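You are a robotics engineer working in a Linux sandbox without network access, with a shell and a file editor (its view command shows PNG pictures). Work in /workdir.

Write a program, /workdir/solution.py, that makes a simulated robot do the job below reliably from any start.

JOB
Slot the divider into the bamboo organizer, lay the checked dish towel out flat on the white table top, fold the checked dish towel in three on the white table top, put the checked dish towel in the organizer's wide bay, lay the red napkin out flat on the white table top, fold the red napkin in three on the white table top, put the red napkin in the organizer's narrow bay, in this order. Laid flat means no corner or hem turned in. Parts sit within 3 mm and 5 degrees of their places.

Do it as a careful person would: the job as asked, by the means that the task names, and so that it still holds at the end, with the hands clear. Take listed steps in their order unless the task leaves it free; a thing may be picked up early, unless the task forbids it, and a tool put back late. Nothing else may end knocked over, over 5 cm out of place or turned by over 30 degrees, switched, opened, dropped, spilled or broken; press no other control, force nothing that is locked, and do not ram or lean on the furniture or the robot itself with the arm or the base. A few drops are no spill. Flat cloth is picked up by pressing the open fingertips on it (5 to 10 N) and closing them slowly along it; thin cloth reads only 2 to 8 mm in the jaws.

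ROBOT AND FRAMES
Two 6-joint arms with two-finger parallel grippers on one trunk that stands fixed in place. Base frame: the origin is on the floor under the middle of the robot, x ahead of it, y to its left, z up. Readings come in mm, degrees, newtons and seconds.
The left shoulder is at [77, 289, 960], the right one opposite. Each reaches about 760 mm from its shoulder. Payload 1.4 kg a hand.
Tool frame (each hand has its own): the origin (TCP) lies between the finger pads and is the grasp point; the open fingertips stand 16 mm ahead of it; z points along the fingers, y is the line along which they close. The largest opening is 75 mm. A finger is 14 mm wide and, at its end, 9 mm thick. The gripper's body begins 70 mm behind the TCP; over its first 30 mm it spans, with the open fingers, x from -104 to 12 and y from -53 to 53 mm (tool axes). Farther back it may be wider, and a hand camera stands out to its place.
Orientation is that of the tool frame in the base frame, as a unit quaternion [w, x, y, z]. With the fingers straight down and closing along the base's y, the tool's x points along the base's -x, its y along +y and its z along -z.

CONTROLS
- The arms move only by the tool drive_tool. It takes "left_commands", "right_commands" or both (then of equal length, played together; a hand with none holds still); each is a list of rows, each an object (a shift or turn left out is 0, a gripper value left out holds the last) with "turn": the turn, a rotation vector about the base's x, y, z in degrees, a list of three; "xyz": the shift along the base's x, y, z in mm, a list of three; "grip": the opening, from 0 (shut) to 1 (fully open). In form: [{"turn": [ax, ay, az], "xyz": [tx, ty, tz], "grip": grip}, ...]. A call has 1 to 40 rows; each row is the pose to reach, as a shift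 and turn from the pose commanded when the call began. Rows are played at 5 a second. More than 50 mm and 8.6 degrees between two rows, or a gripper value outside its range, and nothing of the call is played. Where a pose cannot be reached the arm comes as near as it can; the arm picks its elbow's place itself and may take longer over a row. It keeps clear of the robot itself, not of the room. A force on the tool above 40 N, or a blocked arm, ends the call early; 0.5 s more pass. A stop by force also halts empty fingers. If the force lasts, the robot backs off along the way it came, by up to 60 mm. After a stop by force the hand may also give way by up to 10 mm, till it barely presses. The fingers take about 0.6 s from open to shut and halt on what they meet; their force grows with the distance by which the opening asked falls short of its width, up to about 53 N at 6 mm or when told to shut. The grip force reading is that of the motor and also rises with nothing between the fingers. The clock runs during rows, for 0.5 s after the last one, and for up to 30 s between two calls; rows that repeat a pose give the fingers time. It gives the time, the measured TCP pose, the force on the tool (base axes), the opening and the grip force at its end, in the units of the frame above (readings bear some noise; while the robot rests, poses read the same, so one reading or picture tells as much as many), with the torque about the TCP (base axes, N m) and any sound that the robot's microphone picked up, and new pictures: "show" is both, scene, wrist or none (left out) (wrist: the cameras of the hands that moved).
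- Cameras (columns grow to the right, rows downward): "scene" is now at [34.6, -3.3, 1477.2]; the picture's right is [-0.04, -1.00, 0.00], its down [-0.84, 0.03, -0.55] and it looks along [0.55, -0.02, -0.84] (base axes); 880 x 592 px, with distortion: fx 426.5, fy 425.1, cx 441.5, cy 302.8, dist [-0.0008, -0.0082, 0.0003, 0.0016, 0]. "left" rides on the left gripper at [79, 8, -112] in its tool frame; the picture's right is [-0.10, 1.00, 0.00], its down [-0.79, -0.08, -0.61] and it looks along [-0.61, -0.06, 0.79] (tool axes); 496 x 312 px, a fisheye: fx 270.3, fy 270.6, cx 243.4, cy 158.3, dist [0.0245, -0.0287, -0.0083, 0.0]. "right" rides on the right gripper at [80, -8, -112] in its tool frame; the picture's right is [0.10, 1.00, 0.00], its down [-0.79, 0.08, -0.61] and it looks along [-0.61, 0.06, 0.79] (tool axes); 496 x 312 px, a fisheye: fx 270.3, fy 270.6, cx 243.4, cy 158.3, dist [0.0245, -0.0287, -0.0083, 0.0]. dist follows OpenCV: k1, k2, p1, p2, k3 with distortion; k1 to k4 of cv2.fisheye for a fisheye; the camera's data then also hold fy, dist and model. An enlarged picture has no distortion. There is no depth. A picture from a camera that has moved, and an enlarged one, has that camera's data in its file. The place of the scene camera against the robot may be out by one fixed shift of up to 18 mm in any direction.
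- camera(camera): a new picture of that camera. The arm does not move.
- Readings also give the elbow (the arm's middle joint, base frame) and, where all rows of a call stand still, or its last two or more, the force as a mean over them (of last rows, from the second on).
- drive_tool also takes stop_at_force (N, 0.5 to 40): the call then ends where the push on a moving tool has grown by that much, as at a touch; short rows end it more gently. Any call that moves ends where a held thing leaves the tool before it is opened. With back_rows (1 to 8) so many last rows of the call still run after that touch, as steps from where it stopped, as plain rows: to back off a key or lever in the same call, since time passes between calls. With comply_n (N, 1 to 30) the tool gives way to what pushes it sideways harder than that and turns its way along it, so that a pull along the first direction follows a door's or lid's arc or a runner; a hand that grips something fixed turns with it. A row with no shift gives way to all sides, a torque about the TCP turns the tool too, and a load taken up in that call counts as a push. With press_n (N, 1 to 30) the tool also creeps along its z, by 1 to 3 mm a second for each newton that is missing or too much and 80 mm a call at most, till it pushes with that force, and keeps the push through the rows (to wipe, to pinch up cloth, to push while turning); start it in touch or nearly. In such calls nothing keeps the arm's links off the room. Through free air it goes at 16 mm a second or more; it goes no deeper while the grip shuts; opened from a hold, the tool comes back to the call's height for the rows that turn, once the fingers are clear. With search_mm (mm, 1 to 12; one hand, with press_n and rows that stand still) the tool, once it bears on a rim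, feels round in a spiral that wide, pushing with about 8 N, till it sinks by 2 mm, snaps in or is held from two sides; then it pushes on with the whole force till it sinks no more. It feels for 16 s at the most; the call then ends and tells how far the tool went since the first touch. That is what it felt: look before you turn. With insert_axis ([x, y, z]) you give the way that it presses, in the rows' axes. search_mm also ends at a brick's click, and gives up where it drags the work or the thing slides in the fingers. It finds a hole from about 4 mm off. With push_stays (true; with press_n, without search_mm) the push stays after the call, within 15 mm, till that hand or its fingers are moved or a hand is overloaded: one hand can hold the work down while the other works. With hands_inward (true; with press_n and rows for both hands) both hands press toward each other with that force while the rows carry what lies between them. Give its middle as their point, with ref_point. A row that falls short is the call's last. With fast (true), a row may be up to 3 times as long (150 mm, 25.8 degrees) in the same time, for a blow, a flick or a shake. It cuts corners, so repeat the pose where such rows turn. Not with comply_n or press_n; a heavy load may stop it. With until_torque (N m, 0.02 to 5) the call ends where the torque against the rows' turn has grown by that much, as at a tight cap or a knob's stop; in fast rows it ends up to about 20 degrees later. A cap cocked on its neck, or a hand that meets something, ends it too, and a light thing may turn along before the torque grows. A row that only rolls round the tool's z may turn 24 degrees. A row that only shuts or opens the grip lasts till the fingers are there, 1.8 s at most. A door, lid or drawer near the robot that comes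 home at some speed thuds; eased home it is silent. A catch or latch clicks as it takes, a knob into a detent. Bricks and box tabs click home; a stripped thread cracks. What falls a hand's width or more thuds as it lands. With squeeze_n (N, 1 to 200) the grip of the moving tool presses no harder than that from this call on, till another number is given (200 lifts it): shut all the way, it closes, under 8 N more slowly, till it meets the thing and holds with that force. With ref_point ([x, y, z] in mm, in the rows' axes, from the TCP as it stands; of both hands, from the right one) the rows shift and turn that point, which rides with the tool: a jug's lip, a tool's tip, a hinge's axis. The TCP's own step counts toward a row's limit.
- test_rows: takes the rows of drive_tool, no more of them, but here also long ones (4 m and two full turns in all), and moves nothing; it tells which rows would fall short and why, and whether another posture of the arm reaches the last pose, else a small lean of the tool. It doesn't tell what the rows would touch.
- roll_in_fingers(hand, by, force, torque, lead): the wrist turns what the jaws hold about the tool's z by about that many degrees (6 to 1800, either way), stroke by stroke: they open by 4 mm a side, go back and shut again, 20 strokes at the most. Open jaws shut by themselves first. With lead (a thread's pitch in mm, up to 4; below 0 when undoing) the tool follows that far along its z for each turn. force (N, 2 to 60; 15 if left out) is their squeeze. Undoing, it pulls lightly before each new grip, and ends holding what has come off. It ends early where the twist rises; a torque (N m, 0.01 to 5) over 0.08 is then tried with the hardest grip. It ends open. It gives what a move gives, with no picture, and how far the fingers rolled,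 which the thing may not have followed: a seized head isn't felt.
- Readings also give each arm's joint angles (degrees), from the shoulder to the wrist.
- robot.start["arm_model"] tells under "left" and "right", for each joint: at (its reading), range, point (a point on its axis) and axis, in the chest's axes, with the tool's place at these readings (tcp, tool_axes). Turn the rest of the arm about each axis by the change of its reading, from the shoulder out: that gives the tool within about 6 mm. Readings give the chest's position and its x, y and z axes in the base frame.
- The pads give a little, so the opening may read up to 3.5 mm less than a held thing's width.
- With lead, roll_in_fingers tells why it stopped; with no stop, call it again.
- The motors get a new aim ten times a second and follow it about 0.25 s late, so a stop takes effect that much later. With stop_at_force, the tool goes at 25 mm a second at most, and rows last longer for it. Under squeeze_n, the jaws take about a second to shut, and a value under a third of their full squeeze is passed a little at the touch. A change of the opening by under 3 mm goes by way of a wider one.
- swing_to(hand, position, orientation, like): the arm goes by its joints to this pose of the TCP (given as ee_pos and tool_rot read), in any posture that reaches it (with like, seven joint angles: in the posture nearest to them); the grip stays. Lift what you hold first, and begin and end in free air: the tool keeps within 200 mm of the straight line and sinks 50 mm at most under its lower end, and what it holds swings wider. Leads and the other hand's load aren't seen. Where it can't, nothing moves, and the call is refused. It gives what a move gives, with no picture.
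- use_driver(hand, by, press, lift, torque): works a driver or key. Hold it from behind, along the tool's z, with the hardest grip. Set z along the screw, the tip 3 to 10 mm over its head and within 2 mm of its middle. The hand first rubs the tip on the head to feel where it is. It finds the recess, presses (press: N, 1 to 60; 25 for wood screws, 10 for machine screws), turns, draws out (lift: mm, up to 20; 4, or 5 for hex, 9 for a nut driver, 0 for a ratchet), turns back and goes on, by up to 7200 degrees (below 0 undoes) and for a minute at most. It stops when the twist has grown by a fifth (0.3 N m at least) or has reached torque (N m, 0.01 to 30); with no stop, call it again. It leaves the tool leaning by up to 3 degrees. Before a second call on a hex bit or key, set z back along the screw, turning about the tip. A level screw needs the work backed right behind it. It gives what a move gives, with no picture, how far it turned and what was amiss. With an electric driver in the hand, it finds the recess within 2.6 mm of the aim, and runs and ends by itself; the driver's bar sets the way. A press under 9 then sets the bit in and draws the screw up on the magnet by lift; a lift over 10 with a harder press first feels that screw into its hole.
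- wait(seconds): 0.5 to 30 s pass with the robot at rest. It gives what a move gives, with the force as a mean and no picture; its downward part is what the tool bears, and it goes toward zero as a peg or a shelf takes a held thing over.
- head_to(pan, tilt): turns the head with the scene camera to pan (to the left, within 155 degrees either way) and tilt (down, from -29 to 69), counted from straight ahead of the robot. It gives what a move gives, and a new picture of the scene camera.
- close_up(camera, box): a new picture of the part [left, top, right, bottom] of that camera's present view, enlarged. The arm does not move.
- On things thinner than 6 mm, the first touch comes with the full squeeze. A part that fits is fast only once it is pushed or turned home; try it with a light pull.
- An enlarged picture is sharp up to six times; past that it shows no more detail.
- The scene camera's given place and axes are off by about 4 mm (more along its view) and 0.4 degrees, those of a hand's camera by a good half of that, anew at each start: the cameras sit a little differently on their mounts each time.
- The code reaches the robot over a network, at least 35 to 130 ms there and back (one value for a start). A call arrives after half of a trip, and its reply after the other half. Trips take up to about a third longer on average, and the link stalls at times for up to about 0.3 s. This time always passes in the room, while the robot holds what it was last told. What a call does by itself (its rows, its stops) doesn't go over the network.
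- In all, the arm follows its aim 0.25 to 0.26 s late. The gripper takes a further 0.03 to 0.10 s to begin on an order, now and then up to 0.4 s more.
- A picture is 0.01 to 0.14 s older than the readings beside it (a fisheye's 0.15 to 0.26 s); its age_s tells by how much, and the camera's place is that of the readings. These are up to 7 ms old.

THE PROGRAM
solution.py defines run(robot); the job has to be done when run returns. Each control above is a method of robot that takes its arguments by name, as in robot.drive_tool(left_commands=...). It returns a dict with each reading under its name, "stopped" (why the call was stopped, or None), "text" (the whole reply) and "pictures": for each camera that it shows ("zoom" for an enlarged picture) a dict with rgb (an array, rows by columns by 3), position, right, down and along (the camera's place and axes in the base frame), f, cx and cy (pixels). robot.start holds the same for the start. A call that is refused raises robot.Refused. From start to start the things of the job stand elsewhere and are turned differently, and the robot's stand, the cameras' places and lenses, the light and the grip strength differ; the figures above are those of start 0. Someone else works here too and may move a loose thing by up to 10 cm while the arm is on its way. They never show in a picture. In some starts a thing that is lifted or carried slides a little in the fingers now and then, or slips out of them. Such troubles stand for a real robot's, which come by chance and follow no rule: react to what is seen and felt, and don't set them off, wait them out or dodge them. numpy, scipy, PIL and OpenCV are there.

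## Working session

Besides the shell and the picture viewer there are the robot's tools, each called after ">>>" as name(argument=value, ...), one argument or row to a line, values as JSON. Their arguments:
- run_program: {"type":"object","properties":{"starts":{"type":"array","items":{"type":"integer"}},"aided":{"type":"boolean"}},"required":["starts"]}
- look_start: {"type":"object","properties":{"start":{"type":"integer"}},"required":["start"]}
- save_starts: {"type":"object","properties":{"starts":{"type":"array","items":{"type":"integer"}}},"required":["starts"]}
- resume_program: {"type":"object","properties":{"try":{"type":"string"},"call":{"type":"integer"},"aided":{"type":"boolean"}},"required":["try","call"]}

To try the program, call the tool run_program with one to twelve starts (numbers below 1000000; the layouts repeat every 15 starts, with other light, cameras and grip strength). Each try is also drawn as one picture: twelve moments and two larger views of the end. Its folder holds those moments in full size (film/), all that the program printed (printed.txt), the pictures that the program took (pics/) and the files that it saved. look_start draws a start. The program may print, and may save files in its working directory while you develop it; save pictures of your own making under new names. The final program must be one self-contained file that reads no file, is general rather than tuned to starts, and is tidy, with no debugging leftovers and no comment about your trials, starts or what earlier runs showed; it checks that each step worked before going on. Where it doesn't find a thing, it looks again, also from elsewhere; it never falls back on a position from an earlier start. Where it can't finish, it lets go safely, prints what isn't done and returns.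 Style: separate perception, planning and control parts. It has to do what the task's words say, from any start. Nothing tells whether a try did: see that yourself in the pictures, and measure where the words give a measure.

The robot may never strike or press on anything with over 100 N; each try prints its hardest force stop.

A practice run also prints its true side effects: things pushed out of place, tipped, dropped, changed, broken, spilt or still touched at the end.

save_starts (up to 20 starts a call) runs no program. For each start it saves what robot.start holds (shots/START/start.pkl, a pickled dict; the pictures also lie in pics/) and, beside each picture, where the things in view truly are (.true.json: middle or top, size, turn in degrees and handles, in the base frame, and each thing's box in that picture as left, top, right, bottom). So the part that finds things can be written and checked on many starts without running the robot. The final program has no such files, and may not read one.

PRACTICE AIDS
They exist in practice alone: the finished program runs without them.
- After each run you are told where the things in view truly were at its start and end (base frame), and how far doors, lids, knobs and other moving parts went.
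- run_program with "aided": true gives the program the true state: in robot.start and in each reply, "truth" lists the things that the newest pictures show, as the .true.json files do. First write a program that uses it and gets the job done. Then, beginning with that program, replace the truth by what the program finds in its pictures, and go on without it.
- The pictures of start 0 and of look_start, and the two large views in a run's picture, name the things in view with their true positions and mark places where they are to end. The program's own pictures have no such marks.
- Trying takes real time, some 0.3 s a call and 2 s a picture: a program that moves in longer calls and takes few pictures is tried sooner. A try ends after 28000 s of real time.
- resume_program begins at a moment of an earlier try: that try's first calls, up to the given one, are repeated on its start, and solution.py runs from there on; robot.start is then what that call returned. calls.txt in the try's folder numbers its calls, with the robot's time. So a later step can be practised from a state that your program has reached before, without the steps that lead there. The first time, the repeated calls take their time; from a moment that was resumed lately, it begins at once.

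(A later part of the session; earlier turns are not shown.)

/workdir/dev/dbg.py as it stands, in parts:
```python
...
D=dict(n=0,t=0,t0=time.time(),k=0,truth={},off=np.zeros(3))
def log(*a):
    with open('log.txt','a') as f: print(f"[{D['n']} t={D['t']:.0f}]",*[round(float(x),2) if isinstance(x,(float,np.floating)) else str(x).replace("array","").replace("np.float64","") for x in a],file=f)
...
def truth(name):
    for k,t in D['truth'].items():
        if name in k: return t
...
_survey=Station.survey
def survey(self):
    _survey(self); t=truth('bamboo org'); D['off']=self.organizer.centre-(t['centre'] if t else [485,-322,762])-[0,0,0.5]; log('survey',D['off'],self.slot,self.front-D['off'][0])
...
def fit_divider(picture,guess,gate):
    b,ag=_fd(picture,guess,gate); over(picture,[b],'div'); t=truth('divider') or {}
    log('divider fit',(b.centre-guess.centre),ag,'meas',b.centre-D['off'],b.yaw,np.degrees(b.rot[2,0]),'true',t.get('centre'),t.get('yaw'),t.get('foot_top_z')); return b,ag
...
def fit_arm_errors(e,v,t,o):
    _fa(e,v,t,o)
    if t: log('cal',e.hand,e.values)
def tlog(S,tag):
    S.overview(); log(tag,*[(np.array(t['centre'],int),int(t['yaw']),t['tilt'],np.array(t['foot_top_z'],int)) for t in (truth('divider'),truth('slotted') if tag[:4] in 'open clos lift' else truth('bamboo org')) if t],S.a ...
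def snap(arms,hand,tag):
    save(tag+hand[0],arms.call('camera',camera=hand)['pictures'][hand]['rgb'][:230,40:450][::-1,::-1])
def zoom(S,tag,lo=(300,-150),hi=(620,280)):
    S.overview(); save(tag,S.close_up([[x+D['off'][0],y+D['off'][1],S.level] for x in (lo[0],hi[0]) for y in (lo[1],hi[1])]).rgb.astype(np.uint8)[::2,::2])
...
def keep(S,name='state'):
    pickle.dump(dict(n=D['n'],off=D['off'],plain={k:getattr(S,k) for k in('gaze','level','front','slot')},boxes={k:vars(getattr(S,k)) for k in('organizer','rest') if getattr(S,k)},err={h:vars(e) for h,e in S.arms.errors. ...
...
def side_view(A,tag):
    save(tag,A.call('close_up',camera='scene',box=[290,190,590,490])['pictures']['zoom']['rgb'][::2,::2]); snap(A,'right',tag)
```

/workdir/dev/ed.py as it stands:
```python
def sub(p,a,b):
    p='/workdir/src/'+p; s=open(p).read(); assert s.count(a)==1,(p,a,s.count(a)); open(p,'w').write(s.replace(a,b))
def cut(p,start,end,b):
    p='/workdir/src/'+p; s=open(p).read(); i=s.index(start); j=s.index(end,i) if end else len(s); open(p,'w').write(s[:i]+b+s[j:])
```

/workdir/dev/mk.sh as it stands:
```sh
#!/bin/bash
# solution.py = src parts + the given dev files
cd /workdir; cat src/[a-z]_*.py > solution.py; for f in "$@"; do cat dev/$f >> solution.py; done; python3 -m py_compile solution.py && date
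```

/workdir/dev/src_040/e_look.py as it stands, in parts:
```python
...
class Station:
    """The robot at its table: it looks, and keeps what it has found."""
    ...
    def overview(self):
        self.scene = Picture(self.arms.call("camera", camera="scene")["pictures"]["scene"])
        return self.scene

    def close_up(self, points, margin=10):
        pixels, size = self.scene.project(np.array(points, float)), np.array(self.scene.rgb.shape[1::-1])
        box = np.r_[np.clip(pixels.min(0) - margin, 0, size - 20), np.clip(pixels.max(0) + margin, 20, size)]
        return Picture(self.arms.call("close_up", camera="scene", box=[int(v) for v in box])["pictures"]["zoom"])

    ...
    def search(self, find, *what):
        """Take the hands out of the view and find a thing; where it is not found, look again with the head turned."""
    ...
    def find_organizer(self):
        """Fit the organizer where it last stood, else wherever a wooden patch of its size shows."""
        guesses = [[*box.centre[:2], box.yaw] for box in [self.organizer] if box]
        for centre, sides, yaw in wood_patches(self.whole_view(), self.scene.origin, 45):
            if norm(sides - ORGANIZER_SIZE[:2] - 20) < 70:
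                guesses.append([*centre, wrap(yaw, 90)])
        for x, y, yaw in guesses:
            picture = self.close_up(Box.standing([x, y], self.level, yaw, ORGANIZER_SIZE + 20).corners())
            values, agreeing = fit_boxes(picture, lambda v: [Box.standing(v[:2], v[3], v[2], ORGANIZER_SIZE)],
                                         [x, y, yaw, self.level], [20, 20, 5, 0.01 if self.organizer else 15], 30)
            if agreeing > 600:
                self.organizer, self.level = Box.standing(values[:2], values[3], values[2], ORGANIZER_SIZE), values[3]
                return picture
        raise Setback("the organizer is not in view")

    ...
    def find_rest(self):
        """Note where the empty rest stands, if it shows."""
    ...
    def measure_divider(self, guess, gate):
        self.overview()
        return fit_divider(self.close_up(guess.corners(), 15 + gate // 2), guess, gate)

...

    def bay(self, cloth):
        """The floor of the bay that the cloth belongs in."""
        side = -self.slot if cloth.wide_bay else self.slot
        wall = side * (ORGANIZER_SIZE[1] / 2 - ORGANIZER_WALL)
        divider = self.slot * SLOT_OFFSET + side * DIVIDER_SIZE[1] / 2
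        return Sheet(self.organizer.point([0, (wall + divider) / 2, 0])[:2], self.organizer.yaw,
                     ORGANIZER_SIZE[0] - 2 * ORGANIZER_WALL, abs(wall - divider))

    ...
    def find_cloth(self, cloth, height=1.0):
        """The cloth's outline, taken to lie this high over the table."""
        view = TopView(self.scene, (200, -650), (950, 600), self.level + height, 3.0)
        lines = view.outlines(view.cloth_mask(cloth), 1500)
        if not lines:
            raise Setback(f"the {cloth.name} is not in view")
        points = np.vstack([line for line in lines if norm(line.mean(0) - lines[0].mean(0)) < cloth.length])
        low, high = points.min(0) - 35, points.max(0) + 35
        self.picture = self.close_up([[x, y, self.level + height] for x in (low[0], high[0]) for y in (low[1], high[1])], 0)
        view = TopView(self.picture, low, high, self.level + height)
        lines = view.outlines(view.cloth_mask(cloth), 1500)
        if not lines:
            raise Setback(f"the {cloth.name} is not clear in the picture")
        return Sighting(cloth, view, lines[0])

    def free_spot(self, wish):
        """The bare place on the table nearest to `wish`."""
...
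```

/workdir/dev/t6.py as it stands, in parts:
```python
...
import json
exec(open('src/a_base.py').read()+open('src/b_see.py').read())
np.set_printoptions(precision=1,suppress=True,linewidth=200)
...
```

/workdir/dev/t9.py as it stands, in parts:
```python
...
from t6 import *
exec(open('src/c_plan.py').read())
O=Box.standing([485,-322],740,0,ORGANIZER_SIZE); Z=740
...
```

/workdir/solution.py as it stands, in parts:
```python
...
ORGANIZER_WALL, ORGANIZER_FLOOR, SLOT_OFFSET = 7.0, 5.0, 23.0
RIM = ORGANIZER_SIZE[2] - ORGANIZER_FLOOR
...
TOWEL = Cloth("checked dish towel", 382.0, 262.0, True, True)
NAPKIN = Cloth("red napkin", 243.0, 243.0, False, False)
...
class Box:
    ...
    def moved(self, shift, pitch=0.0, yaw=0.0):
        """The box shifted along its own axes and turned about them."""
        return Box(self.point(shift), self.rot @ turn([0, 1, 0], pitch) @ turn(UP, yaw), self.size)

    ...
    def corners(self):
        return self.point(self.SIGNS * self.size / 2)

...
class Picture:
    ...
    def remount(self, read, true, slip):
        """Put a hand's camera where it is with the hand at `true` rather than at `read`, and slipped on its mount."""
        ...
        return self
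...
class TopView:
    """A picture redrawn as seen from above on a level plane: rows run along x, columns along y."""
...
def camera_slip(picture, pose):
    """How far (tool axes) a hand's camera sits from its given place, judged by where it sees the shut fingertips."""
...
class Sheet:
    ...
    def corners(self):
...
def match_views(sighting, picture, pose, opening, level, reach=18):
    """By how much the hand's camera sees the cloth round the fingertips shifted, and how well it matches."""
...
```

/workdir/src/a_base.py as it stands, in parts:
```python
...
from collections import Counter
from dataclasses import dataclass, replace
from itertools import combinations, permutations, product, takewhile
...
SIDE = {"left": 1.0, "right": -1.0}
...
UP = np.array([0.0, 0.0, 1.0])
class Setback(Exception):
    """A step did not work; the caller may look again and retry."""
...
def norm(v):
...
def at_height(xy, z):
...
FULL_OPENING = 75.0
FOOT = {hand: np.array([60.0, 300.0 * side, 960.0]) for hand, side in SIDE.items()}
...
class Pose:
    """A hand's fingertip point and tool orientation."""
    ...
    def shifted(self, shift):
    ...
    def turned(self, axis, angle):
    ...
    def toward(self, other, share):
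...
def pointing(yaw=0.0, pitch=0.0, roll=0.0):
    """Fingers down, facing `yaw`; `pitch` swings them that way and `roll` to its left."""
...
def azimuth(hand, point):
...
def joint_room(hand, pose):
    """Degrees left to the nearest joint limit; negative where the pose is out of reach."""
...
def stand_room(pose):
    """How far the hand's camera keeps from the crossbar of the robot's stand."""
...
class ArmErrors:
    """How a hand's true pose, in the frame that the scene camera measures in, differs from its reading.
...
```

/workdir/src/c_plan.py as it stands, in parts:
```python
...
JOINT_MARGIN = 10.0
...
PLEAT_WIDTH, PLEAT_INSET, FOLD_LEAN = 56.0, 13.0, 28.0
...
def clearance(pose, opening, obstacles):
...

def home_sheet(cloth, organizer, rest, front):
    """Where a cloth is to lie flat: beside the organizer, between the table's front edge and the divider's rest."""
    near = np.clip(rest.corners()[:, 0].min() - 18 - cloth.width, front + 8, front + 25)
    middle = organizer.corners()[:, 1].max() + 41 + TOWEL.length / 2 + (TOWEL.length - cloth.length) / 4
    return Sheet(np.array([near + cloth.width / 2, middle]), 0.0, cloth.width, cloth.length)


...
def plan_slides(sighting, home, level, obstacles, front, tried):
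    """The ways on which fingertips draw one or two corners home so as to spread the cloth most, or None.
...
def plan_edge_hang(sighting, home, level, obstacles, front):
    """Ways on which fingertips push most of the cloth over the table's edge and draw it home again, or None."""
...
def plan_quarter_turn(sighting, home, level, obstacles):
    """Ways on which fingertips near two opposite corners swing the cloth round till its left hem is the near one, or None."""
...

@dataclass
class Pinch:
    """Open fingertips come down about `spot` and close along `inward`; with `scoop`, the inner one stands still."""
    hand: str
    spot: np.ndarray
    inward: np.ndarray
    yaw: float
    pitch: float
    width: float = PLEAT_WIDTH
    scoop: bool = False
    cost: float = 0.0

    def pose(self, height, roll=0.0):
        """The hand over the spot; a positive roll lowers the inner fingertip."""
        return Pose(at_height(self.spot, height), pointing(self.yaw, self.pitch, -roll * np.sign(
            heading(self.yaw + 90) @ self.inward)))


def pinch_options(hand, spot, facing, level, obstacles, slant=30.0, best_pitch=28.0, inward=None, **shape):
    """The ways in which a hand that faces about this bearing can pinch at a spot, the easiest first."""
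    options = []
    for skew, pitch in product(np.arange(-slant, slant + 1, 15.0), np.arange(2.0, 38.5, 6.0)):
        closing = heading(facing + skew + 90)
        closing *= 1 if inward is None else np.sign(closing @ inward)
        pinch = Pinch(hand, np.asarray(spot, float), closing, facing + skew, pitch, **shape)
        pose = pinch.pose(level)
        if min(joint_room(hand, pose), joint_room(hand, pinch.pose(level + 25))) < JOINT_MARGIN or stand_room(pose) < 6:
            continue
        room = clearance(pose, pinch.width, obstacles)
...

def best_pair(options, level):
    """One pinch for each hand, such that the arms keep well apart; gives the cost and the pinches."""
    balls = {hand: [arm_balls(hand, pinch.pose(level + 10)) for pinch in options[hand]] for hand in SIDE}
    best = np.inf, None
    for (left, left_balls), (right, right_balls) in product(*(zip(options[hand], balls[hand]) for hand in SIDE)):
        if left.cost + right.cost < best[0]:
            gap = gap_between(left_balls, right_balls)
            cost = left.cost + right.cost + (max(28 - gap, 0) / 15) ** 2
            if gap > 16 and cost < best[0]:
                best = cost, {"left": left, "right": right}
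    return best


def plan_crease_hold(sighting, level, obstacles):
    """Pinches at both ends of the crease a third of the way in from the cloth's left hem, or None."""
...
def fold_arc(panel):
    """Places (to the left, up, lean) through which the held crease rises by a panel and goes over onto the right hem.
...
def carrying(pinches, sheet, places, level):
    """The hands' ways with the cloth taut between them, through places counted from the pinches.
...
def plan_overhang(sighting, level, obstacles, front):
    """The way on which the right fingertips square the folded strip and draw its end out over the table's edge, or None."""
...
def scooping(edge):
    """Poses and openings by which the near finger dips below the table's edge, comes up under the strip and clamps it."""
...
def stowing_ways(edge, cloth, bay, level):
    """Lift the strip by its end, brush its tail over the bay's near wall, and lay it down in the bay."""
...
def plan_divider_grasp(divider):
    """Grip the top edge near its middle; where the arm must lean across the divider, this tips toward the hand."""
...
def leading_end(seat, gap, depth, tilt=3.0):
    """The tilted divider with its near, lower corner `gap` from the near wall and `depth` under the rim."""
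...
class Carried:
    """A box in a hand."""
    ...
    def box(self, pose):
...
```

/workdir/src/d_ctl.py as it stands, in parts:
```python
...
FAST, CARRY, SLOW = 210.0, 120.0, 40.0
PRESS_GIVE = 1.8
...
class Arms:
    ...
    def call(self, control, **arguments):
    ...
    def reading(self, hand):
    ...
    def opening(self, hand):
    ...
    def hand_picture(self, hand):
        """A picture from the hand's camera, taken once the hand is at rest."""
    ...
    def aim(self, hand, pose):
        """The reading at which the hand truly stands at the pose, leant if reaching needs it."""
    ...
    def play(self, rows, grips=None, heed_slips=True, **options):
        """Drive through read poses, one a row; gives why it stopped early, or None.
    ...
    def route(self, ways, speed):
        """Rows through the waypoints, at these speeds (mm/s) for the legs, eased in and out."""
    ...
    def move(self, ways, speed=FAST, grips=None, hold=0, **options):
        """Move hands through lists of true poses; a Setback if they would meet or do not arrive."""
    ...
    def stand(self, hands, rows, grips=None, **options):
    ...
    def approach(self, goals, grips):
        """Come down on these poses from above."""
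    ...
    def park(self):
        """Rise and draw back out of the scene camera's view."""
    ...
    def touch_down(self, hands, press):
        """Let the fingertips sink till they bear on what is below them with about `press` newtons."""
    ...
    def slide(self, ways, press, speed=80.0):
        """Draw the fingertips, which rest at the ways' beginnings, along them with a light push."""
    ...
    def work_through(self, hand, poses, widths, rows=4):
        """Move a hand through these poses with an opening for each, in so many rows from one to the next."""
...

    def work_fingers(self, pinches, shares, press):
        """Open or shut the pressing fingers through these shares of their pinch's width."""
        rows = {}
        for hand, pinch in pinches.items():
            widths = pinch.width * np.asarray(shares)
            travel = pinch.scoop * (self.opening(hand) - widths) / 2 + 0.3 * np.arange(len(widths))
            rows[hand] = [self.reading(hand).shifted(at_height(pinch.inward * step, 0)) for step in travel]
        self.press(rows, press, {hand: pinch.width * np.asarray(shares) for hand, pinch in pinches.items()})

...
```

View /workdir/dev/s.png

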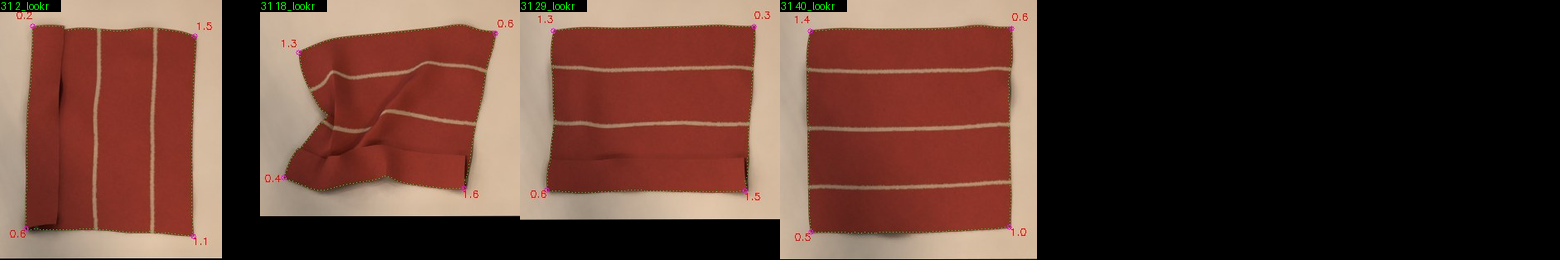

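```bash
cd /workdir; cp -r src dev/src_045; python3 - <<'E'
exec(open('dev/ed.py').read())
# ---- planning: plain pinches
cut('c_plan.py','@dataclass\nclass Pinch','def best_pair','''@dataclass
class Pinch:
    """Open fingertips come down on both sides of `spot` and close across the bearing `yaw`."""
    spot: np.ndarray
    yaw: float
    pitch: float
    cost: float = 0.0

    def pose(self, height, roll=0.0):
        return Pose(at_height(self.spot, height), pointing(self.yaw, self.pitch, roll))


def pinch_options(hand, spot, facing, level, obstacles, slant=30.0):
    """The ways in which a hand that faces about this bearing can pinch at a spot, the easiest first."""
    options = []
    for skew, pitch in product(np.arange(-slant, slant + 1, 15.0), np.arange(2.0, 38.5, 6.0)):
        pinch = Pinch(np.asarray(spot, float), facing + skew, pitch)
        pose = pinch.pose(level)
        if min(joint_room(hand, pose), joint_room(hand, pinch.pose(level + 25))) < JOINT_MARGIN or stand_room(pose) < 6:
            continue
        room = clearance(pose, PLEAT_WIDTH, obstacles)
        if room > 3:
            pinch.cost = (skew / 15) ** 2 + ((pitch - 28) / 25) ** 2 + max(12 - room, 0) / 12
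            options.append(pinch)
    return sorted(options, key=lambda pinch: pinch.cost)


''')
s=open('src/d_ctl.py').read(); s=s[:s.index('    def work_fingers')]+'''    def work_fingers(self, hands, widths, press):
        """Take the pressing fingers through these openings, with a slight creep that keeps the joints from sticking."""
        rows = {hand: [self.reading(hand).shifted(0.3 * row * at_height(self.reading(hand).rot[:2, 1], 0))
                       for row in range(len(widths))] for hand in hands}
        self.press(rows, press, dict.fromkeys(hands, widths))

    def gather(self, hands, press):
        """Shut the open fingertips slowly along the cloth that they press on, and lift a little."""
        self.work_fingers(hands, PLEAT_WIDTH * np.array([0.8, 0.6, 0.4, 0.2, 0, 0]), press)
        self.play(self.route({hand: [self.pose(hand).shifted(UP * 12)] for hand in hands}, 30))

    def smooth_out(self, hands, press=6.0):
        """Let go by undoing the pinch, which presses the gathered cloth flat again."""
        self.touch_down(hands, press)
        self.work_fingers(hands, PLEAT_WIDTH * np.array([0.2, 0.4, 0.6, 0.8, 1, 1, 1]), press)
        self.shift({hand: UP * 25 for hand in hands}, 60)
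'''; open('src/d_ctl.py','w').write(s)
sub('a_base.py','from dataclasses import dataclass, replace','from dataclasses import dataclass')
sub('e_look.py','''        self.picture = self.close_up([[x, y, self.level + height] for x in (low[0], high[0]) for y in (low[1], high[1])], 0)
        view = TopView(self.picture, low, high, self.level + height)''','''        picture = self.close_up([[x, y, self.level + height] for x in (low[0], high[0]) for y in (low[1], high[1])], 0)
        self.picture = picture  # dev
        view = TopView(picture, low, high, self.level + height)''')
sub('e_look.py','''    def survey(self):''','''    def confirm_organizer(self):
        """Find the organizer anew; a Setback if it no longer stands where it did."""
        before = self.organizer
        self.search(self.find_organizer)
        if norm(self.organizer.corners() - before.corners()).max() > 3:
            raise Setback("the organizer has moved")

    def survey(self):''')
sub('e_look.py','''    def bay(self, cloth):''','''    def check_seated(self):
        """A Setback unless the divider is seen standing in the slot."""
        self.find_organizer()
        seat = self.seat()
        seen, agreeing = fit_divider(self.close_up(seat.corners(), 20), seat, 8)
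        log('seated', seat.offset(seen), agreeing)  # dev
        if agreeing < 150 or np.abs(seat.offset(seen)[1:]).max() > 2.5:
            raise Setback("the divider is not seen in the slot")

    def bay(self, cloth):''')
E
cat > src/f_div.py <<'E'


# ---------------------------------------------------------------------------------------------
# The job: getting ready and slotting the divider
# ---------------------------------------------------------------------------------------------

def calibrate(station, hand):
    """Learn an arm's errors from its camera's views of the organizer and a touch on the table."""
    arms, views = station.arms, []
    errors = arms.errors[hand] = ArmErrors(hand)
    centre, spot = station.organizer.centre, station.free_spot([360, 130 * SIDE[hand] + 50])
    if norm(centre - FOOT[hand]) < 600:
        stands = [(-155, 0, 250, 0, 8), (-35, 0, 160, 0, 0), (-90, 110, 170, -25, 0), (-10, 220, 130, -75, 0)]
    else:
        stands = [(-130, 340, 170, -60, 20), (0, 320, 130, -85, 20), (-5, 220, 130, -70, 30), (-90, 200, 190, -55, 35)]
    for x, y, height, yaw, pitch in stands:
        tip = at_height(centre[:2] + [x, y], station.level + height)
        arms.move({hand: [Pose(tip, pointing(yaw, pitch))]}, grips={hand: 0}, hold=1)
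        views.append((arms.reading(hand), arms.hand_picture(hand)))
    errors.camera = np.median([camera_slip(picture, pose) for pose, picture in views], axis=0)
    for pose, picture in views:
        picture.remount(pose, pose, errors.camera)
    fit_arm_errors(errors, views, [], station.organizer)
    down = Pose(at_height(spot, station.level), pointing(azimuth(hand, spot)))
    arms.move({hand: [down.shifted(UP * 130), down.shifted(UP * 22)]}, [FAST, CARRY])
    arms.touch_down([hand], 7)
    fit_arm_errors(errors, views, [arms.reading(hand)], station.organizer)
    arms.shift({hand: UP * 15})
    station.confirm_organizer()


def get_ready(station):
    station.search(station.survey)
    for hand in ("right", "left"):
        for _ in attempts(station, 3, lambda: calibrate(station, hand)):
            station.search(station.find_organizer)


def take_divider(station):
    """Grip the divider's top edge and lift it out of its rest; gives it as carried."""
    arms = station.arms
    divider, station.rest = station.search(station.find_divider)
    grasp = plan_divider_grasp(divider)
    if grasp is None:
        raise Setback("the divider is out of reach")
    back = -grasp.open_pose.rot[:, 2]
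    hover = grasp.open_pose.shifted(25 * (back + UP))
    arms.move({"right": [hover.shifted(70 * UP + 40 * back), hover]}, [FAST, CARRY], {"right": 46}, hold=2)
    seen, agreeing = station.measure_divider(divider, 6)
    if agreeing < 60 or abs(divider.offset(seen)[1]) > 3:
        raise Setback("the divider has moved")
    for _ in range(2):
        arms.move({"right": [grasp.open_pose]}, SLOW, hold=1)
    closing = [arms.aim("right", grasp.open_pose.toward(grasp.shut_pose, share)) for share in np.arange(1, 7) / 6]
    arms.play({"right": closing}, {"right": [42, 38, 34, 30, 26, 22]})
    held, upward = grasp.shut_pose, grasp.divider.rot[:, 2]
    for _ in range(4):
        arms.move({"right": [held]}, SLOW, hold=2)
        arms.stand(["right"], 5, {"right": [17, 12, 6, 0, 0]})
        log('closed', arms.opening("right"), (arms.pose("right").tip - held.tip) @ grasp.divider.rot)  # dev
        if arms.opening("right") > 11:
            held = held.shifted(5 * upward)
        elif arms.opening("right") > 4 and (arms.pose("right").tip - held.tip) @ upward < 4:
            break
        arms.stand(["right"], 2, {"right": 22})
    else:
        raise Setback("the fingers do not shut well on the divider")
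    arms.move({"right": [held.shifted(UP * 30), held.shifted(UP * 100)]}, [25, CARRY])
    return Carried(held, grasp.divider)


def bring(arms, carried, boxes, speed, hold=0):
    """Carry the divider through these places."""
    if not 4 < arms.opening("right") < 11:
        raise Setback("the divider is not in the hand")
    arms.move({"right": [carried.pose(box) for box in boxes]}, speed, hold=hold)


def stand_slantwise(station, carried):
    """Press the carried divider on the organizer's floor, which levels it; gives it as carried then."""
    arms, slantwise = station.arms, station.seat().moved([0, -station.slot * SLOT_OFFSET, 0], yaw=40)
    before = station.organizer
    bring(arms, carried, [slantwise.moved(UP * 110)], CARRY)
    station.overview()
    station.find_organizer()
    if norm(station.organizer.corners() - before.corners()).max() > 5:
        return stand_slantwise(station, carried)
    log('organizer shift', station.organizer.centre - before.centre)  # dev
    station.organizer = before
    bring(arms, carried, [slantwise.moved(UP * 12)], CARRY, hold=1)
    arms.touch_down(["right"], 6)
    touching = arms.pose("right").shifted(UP * PRESS_GIVE)
    return Carried(touching, slantwise.moved(slantwise.offset(carried.box(touching)) * [1, 1, 0]))


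def true_up(station, carried):
    """Level the carried divider, then look how it sits in the hand over the slot."""
    carried, arms = stand_slantwise(station, carried), station.arms
    bring(arms, carried, [carried.box(arms.pose("right")).moved(UP * (RIM + 27))], CARRY)
    bring(arms, carried, [station.seat().moved(UP * (RIM + height)) for height in (20, 12)], [CARRY, SLOW], hold=2)
    arms.call("wait", seconds=0.5)
    expected = carried.box(arms.pose("right"))
    seen, agreeing = station.measure_divider(expected, 20)
    if agreeing < 100:
        raise Setback("the divider is not seen in the hand")
    return Carried(arms.pose("right"), expected.moved(expected.offset(seen) * [1, 0.3, 0] + [1.5, 0, 0]))


def ease_in(station, carried, aside):
    """Lead the divider's near end into the slot, then let the far end follow; tells whether it reached the floor."""
    arms, seat = station.arms, station.seat().moved([0, aside, 0])
    for _ in range(2):
        bring(arms, carried, [leading_end(seat, 13, -6.5)], SLOW, hold=1)
    bring(arms, carried, [leading_end(seat, 1, 5.5), leading_end(seat, -5, 8)], 15, hold=2)
    ahead = seat.offset(carried.box(arms.pose("right")))[0]
    bring(arms, carried, [seat.moved([ahead + 0.5, 0, RIM - 12], pitch=-1), seat.moved([ahead + 1, 0, 8])], 20)
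    for press in (6, 11, 16):
        arms.touch_down(["right"], press)
        offset = seat.offset(carried.box(arms.pose("right")))
        log('pressed', press, offset); tlog(station, 'press')  # dev
        if offset[2] < 0.5:
            return abs(offset[1]) < 4.5
    return False


def insert_divider(station):
    """Take the divider from its rest and seat it in the organizer's slot."""
    arms, carried = station.arms, take_divider(station)
    for aside in (0, 0, 3, -3, 5, -5):
        carried = true_up(station, carried)
        if ease_in(station, carried, aside):
            break
        arms.shift({"right": UP * (RIM + 30)}, 25)
    else:
        stand_slantwise(station, carried)
    arms.stand(["right"], 2, {"right": 30})
    arms.shift({"right": UP * 50}, 80)
    station.search(station.check_seated)


def slot_divider(station):
    for _ in attempts(station, 4, lambda: insert_divider(station)):
        pass
    station.find_rest()
E
cat > src/g_cloth.py <<'E'


# ---------------------------------------------------------------------------------------------
# The job: flattening, folding and stowing a cloth
# ---------------------------------------------------------------------------------------------

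def set_down(station, goals, press):
    """Lower the fingertips from just above these poses till they press on the cloth."""
    station.arms.move({hand: [goal.shifted(UP * height) for height in (12, 6)] for hand, goal in goals.items()}, [60, SLOW])
    station.arms.touch_down(goals, press)


def land(station, sighting, goals, opening, press, thickness=1.0):
    """Set fingertips on the cloth, see through the hands' cameras where they truly are, and mend that."""
    arms = station.arms
    for hand in goals:
        arms.errors[hand].trim[:] = 0
    arms.approach({hand: goal.shifted(UP * 22) for hand, goal in goals.items()}, dict.fromkeys(goals, opening))
    set_down(station, goals, press)
    for hand in goals:
        pose, trim = arms.pose(hand), arms.errors[hand].trim
        sunk = station.level + thickness / 2 + 7 * abs(pose.rot[2, 0]) - pose.tip[2]
        trim[2] = np.clip(sunk, -8, 8)
        shift, likeness = match_views(sighting, arms.hand_picture(hand), arms.pose(hand), arms.opening(hand),
                                      station.level + thickness)
        log('match', hand, shift, likeness, 'z', sunk, 'off', pose.tip[:2] - shift - goals[hand].tip[:2])  # dev
        if likeness < 0.45:
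            raise Setback(f"the {sighting.cloth.name} is not where it was seen")
        if likeness > 0.75 and sunk > -12:
            trim[:2] = -shift
    astray = {hand: goal for hand, goal in goals.items() if norm((arms.pose(hand).tip - goal.tip)[:2]) > 4}
    if astray:
        arms.shift({hand: UP * 14 for hand in astray}, 60)
        set_down(station, astray, press)


def slide_cloth(station, sighting, ways, thickness=1.0, press=3.5):
    """Take the cloth along the table under the shut fingertips."""
    if ways is None:
        raise Setback(f"the {sighting.cloth.name} is out of reach")
    log('slide', {hand: (way[0].tip[:2] - D['off'][:2], way[-1].tip[:2] - D['off'][:2]) for hand, way in ways.items()})  # dev
    land(station, sighting, {hand: way[0] for hand, way in ways.items()}, 0, press, thickness)
    station.arms.slide(ways, press)


def pinch_up(station, sighting, pinches):
    """Pinch the cloth with each hand; a hand that gets nothing tries again."""
    arms = station.arms
    for attempt, (roll, press) in enumerate(((0, 7), (-1.5, 9), (1.5, 9), (0, 12))):
        goals = {hand: pinch.pose(station.level + 0.5, roll) for hand, pinch in pinches.items()}
        if attempt:
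            set_down(station, goals, press)
        else:
            land(station, sighting, goals, PLEAT_WIDTH, press)
        arms.gather(pinches, press)
        log('pinched', {hand: arms.opening(hand) for hand in pinches})  # dev
        pinches = {hand: pinch for hand, pinch in pinches.items() if arms.opening(hand) < 0.45}
        if not pinches:
            return
        arms.smooth_out(pinches)
    raise Setback(f"the fingers do not get hold of the {sighting.cloth.name}")


def flatten(station, cloth):
    """Draw the corners out till the cloth lies flat in its place; gives it as last seen.

    What is still turned in then is let hang over the table's edge, where it falls open; a square cloth is turned
    to bring each of its hems there.
    """
    tried, best, idle, hung = Counter(), 0.0, 0, False
    for attempt in range(20):
        sighting, home = station.search(station.find_cloth, cloth), station.home(cloth)
        slack, sheet, scene = sighting.slack(), sighting.sheet, (station.level, station.obstacles)
        placed = norm(sheet.corners() - home.corners()).max() < 20 and sheet.corners()[:, 0].min() > station.front + 3
        if slack < 5.5 + attempt / 4 and placed:
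            return sighting
        idle, best = 0 if sighting.cover > best + 0.015 else idle + 1, max(best, sighting.cover)
        if not idle:
            tried.clear()
        squared = slack < 70 and abs(sighting.turned()) < 10
        ways = None
        if slack > 5.5 and (squared or (idle > 1 and sighting.cover > 0.7)):
            narrow = cloth.length - sheet.span > 18 and cloth.width - sheet.depth < 10
            if cloth.length == cloth.width and (narrow or hung and slack > 15):
                ways, hung = plan_quarter_turn(sighting, home, *scene), False
                log('edge turn', ways is not None)  # dev
            elif not hung or idle > 3:
                ways, hung, best = plan_edge_hang(sighting, home, *scene, station.front), True, 0.0
                log('edge hang', ways is not None)  # dev
        slide_cloth(station, sighting, ways or plan_slides(sighting, home, *scene, station.front, tried))
    raise Setback(f"the {cloth.name} does not lie flat")


def fold_in_three(station, sighting):
    """Lift the flat cloth by the crease after its left third and lay that on the right hem."""
    arms, sheet = station.arms, sighting.sheet
    pinches = plan_crease_hold(sighting, station.level, station.obstacles)
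    if pinches is None:
        raise Setback(f"the hands cannot reach both ends of the {sighting.cloth.name}'s crease")
    log('fold', {h: (p.spot - D['off'][:2], round(p.yaw), p.pitch) for h, p in pinches.items()})  # dev
    pinch_up(station, sighting, pinches)
    rise, over = fold_arc(sheet.span / 3)
    arms.move(carrying(pinches, sheet, rise, station.level), 70, hold=1)
    arms.move(carrying(pinches, sheet, over, station.level), 70, hold=1)
    log('end', {h: (arms.pose(h).tip - D['off'], round(np.degrees(np.arcsin(arms.pose(h).rot[2, 1]))), arms.opening(h)) for h in SIDE})  # dev
    arms.stand(SIDE, 2, dict.fromkeys(SIDE, 20))
    arms.move(carrying(pinches, sheet, over[-1] + np.array([(-30, 0, 0), (-34, 35, 0)]), station.level), 60)


def take_strip(station, sighting):
    """Let the folded strip's end jut over the table's edge and clamp all its layers there; gives the place on the edge."""
    arms, sheet = station.arms, sighting.sheet
    slide_cloth(station, sighting, plan_overhang(sighting, station.level, station.obstacles, station.front), thickness=6)
    edge = at_height([station.front, sheet.centre[1]], station.level)
    poses, widths = scooping(edge)
    arms.move({"right": [arms.pose("right").shifted(UP * 25), poses[0]]}, CARRY, {"right": FULL_OPENING})
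    arms.move({"right": poses[1:2]}, 60, hold=2)
    snap(arms, 'right', 'dip')  # dev
    arms.move({"right": poses[2:3]}, SLOW, hold=2)
    arms.work_through("right", poses[2:], widths[2:])
    snap(arms, 'right', 'clamp'); log('clamped', arms.opening('right'))  # dev
    if arms.opening("right") < 2.0:
        raise Setback(f"the fingers do not get hold of the folded {sighting.cloth.name}")
    return edge


def stow(station, sighting):
    """Take the folded strip by its near end and lay it into its bay."""
    arms, cloth = station.arms, sighting.cloth
    station.find_organizer()
    edge = take_strip(station, sighting)
    rising, crossing, laying = stowing_ways(edge, cloth, station.bay(cloth), station.level)
    arms.move({"right": rising}, 100, hold=2)
    side_view(arms, 'hang'); log('hang', arms.opening('right'))  # dev
    arms.errors["right"].trim[:] = 0
    arms.move({"right": crossing}, CARRY, hold=2)
    zoom(station, 'over', (250, -480), (680, -150))  # dev
    arms.move({"right": laying}, 80, hold=2)
    log('laid', arms.pose('right').tip - D['off'], arms.opening('right'))  # dev
    arms.stand(["right"], 3, {"right": 22})
    arms.shift({"right": UP * 70}, 60)
E
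cat > src/e_retry.py <<'E'


def let_go(station):
    """Lower whatever the hands hold to just over what lies below, open them and draw back."""
    arms = station.arms
    holding = [hand for hand in SIDE if 0.45 < arms.opening(hand) < 15]
    try:
        if holding:
            arms.move({hand: [lowered(arms.pose(hand), station.level, station.obstacles)] for hand in holding}, 80)
    except Setback:
        pass
    if holding:
        arms.stand(holding, 3, dict.fromkeys(holding, 30), heed_slips=False)
    arms.park()


def attempts(station, count, step):
    """Try a step up to `count` times; yields after each failure, once the hands have let go."""
    for left in reversed(range(count)):
        try:
            step()
            return
        except Setback:
            if not left:
                raise
            let_go(station)
            yield
E
python3 - <<'E'
exec(open('/workdir/dev/ed.py').read())
sub('c_plan.py','def home_sheet(','''def lowered(pose, level, obstacles):
    """The pose brought down to just over the table, or over what stands on it there."""
    while pose.tip[2] > level + 25 and clearance(pose.shifted(-5 * UP), 30, obstacles) > 12:
        pose = pose.shifted(-5 * UP)
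    return pose


def home_sheet(''')
E
cat > dev/y2.py <<'E'
@guarded
def run(robot):
    S=Station(robot); A=S.arms; get_ready(S); keep(S,'cal'); slot_divider(S); keep(S,'s0'); tlog(S,'seated')
    for cloth in (TOWEL,NAPKIN):
        seen=flatten(S,cloth); keep(S,'flat'+cloth.name[0]); fold_in_three(S,seen); seen=S.search(S.find_cloth,cloth,6); keep(S,'fold'+cloth.name[0])
        stow(S,seen); A.park(); zoom(S,'done',(320,-480),(680,-160)); log(truth(cloth.name)); keep(S,'in'+cloth.name[0])
E
dev/mk.sh dbg.py y2.py; python3 -m pyflakes solution.py 2>&1 | head
```

```text
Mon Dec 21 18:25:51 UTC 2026
python3.13: No module named pyflakes
```

```bash
cd /workdir; python3 - <<'E'
exec(open('/workdir/dev/ed.py').read())
s=open('src/e_retry.py').read(); s=s[:s.index('def attempts')]+'''def retry(station, count, step, *arguments):
    """Try a step up to `count` times, letting go in between."""
    for _ in range(count - 1):
        try:
            return step(station, *arguments)
        except Setback:
            let_go(station)
    return step(station, *arguments)
'''; open('src/e_retry.py','w').write(s)
sub('f_div.py','''        for _ in attempts(station, 3, lambda: calibrate(station, hand)):
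            station.search(station.find_organizer)''','''        retry(station, 3, calibrate, hand)''')
sub('f_div.py','''    centre, spot = station.organizer.centre, station.free''','''    station.search(station.find_organizer)
    centre, spot = station.organizer.centre, station.free''')
sub('f_div.py','''    for _ in attempts(station, 4, lambda: insert_divider(station)):
        pass
''','''    retry(station, 3, insert_divider)
''')
sub('e_look.py','''            if agreeing > 600:''','''            log('organizer', values[:2] - D['off'][:2], values[2], agreeing)  # dev
            if agreeing > 500:''')
E
dev/mk.sh dbg.py y2.py
```

```text
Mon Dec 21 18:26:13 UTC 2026
```

>>> run_program(
  starts=[1,7,26,28,31,48],
  aided=true,
)

```text
start 1: the program ran to its end; ended at 413 s after 254 calls; force stops 0; side effects: none; picture: runs/046_start1/film.png
truly, at the start (base frame, mm): bamboo divider middle [677.0, 41.0, 772.0], turned -92.0 degrees; checked dish towel middle [470.0, 49.0, 759.0]; white table top top [635.0, -22.0, 740.0], turned 90.0 degrees; organizer's wide bay top [485.0, -261.0, 744.0], turned 0.0 degrees; red napkin middle [466.0, 353.0, 762.0]; organizer's narrow bay top [485.0, -407.0, 744.0], turned 0.0 degrees; bamboo organizer middle [485.0, -322.0, 762.0], turned 0.0 degrees
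truly, at the end (base frame, mm): bamboo divider middle [483.0, -345.0, 771.0], turned -180.0 degrees; checked dish towel middle [503.0, -261.0, 748.0]; white table top top [635.0, -22.0, 740.0], turned 90.0 degrees; organizer's wide bay top [483.0, -261.0, 744.0], turned 0.0 degrees; red napkin middle [505.0, -408.0, 749.0]; organizer's narrow bay top [483.0, -407.0, 744.0], turned 0.0 degrees; bamboo organizer middle [483.0, -322.0, 762.0], turned 0.0 degrees

start 7: the program ran to its end; ended at 448 s after 271 calls; force stops 0; side effects: none; picture: runs/046_start7/film.png
truly, at the start (base frame, mm): bamboo divider middle [704.0, -12.0, 772.0], turned -117.0 degrees; checked dish towel middle [470.0, 49.0, 759.0]; white table top top [635.0, -22.0, 740.0], turned 90.0 degrees; organizer's wide bay top [485.0, -261.0, 744.0], turned 0.0 degrees; red napkin middle [466.0, 353.0, 762.0]; organizer's narrow bay top [485.0, -407.0, 744.0], turned 0.0 degrees; bamboo organizer middle [485.0, -322.0, 762.0], turned 0.0 degrees; slotted rest middle [704.0, -12.0, 751.0], turned -117.0 degrees
truly, at the end (base frame, mm): bamboo divider middle [483.0, -344.0, 771.0], turned 180.0 degrees; checked dish towel middle [498.0, -255.0, 748.0]; white table top top [635.0, -22.0, 740.0], turned 90.0 degrees; organizer's wide bay top [484.0, -260.0, 744.0], turned 0.0 degrees; red napkin middle [505.0, -409.0, 747.0]; organizer's narrow bay top [484.0, -406.0, 744.0], turned 0.0 degrees; bamboo organizer middle [484.0, -322.0, 762.0], turned 0.0 degrees

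start 26: the program ran to its end; ended at 474 s after 277 calls; force stops 0; side effects: none; picture: runs/046_start26/film.png
truly, at the start (base frame, mm): bamboo divider middle [722.0, -64.0, 772.0], turned -88.0 degrees; checked dish towel middle [470.0, 49.0, 759.0]; white table top top [635.0, -22.0, 740.0], turned 90.0 degrees; organizer's wide bay top [485.0, -261.0, 744.0], turned 0.0 degrees; red napkin middle [466.0, 353.0, 762.0]; organizer's narrow bay top [485.0, -407.0, 744.0], turned 0.0 degrees; bamboo organizer middle [485.0, -322.0, 762.0], turned 0.0 degrees
truly, at the end (base frame, mm): bamboo divider middle [533.0, -343.0, 794.0], turned 180.0 degrees; checked dish towel middle [505.0, -255.0, 748.0]; white table top top [635.0, -22.0, 740.0], turned 90.0 degrees; organizer's wide bay top [490.0, -260.0, 744.0], turned 0.0 degrees; red napkin middle [511.0, -401.0, 746.0]; organizer's narrow bay top [490.0, -406.0, 744.0], turned 0.0 degrees; bamboo organizer middle [490.0, -322.0, 762.0], turned 0.0 degrees

start 28: the program ran to its end; ended at 136 s after 108 calls; force stops 0; side effects: none; picture: runs/046_start28/film.png
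truly, at the start (base frame, mm): bamboo divider middle [693.0, 2.0, 772.0], turned -64.0 degrees; checked dish towel middle [470.0, 50.0, 759.0]; white table top top [635.0, -22.0, 740.0], turned 90.0 degrees; organizer's wide bay top [485.0, -260.0, 744.0], turned 0.0 degrees; red napkin middle [466.0, 354.0, 762.0]; organizer's narrow bay top [485.0, -406.0, 744.0], turned 0.0 degrees; bamboo organizer middle [485.0, -322.0, 762.0], turned 0.0 degrees
truly, at the end (base frame, mm): bamboo divider middle [492.0, -320.0, 771.0], turned -140.0 degrees; checked dish towel middle [470.0, 50.0, 759.0]; white table top top [635.0, -22.0, 740.0], turned 90.0 degrees; organizer's wide bay top [484.0, -260.0, 744.0], turned 0.0 degrees; red napkin middle [466.0, 354.0, 762.0]; organizer's narrow bay top [484.0, -406.0, 744.0], turned 0.0 degrees; bamboo organizer middle [484.0, -322.0, 762.0], turned 0.0 degrees
EXC

start 31: the program ran to its end; ended at 424 s after 257 calls; force stops 0; side effects: none; picture: runs/046_start31/film.png
truly, at the start (base frame, mm): bamboo divider middle [677.0, 41.0, 772.0], turned -92.0 degrees; checked dish towel middle [470.0, 49.0, 759.0]; white table top top [635.0, -22.0, 740.0], turned 90.0 degrees; organizer's wide bay top [485.0, -261.0, 744.0], turned 0.0 degrees; red napkin middle [466.0, 353.0, 762.0]; organizer's narrow bay top [485.0, -407.0, 744.0], turned 0.0 degrees; bamboo organizer middle [485.0, -322.0, 762.0], turned 0.0 degrees
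truly, at the end (base frame, mm): bamboo divider middle [485.0, -345.0, 771.0], turned 180.0 degrees; checked dish towel middle [514.0, -259.0, 749.0]; white table top top [635.0, -22.0, 740.0], turned 90.0 degrees; organizer's wide bay top [484.0, -260.0, 744.0], turned 0.0 degrees; red napkin middle [523.0, -403.0, 751.0]; organizer's narrow bay top [484.0, -406.0, 744.0], turned 0.0 degrees; bamboo organizer middle [484.0, -322.0, 762.0], turned 0.0 degrees

start 48: the program ran to its end; ended at 226 s after 149 calls; force stops 1, the hardest at 40 N; side effects: check towel is still touched; picture: runs/046_start48/film.png
truly, at the start (base frame, mm): bamboo divider middle [653.0, 1.0, 772.0], turned -86.0 degrees; checked dish towel middle [470.0, 49.0, 759.0]; white table top top [635.0, -22.0, 740.0], turned 90.0 degrees; organizer's wide bay top [485.0, -261.0, 744.0], turned 0.0 degrees; red napkin middle [466.0, 353.0, 762.0]; organizer's narrow bay top [485.0, -407.0, 744.0], turned 0.0 degrees; bamboo organizer middle [485.0, -322.0, 762.0], turned 0.0 degrees; slotted rest middle [653.0, 1.0, 751.0], turned -86.0 degrees
truly, at the end (base frame, mm): bamboo divider middle [484.0, -345.0, 771.0], turned -180.0 degrees; checked dish towel middle [379.0, 12.0, 747.0]; white table top top [635.0, -22.0, 740.0], turned 90.0 degrees; organizer's wide bay top [485.0, -260.0, 744.0], turned 0.0 degrees; red napkin middle [466.0, 353.0, 762.0]; organizer's narrow bay top [485.0, -406.0, 744.0], turned 0.0 degrees; slotted rest middle [638.0, -1.0, 751.0], turned -87.0 degrees; bamboo organizer middle [485.0, -322.0, 762.0], turned 0.0 degrees
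EXC
```

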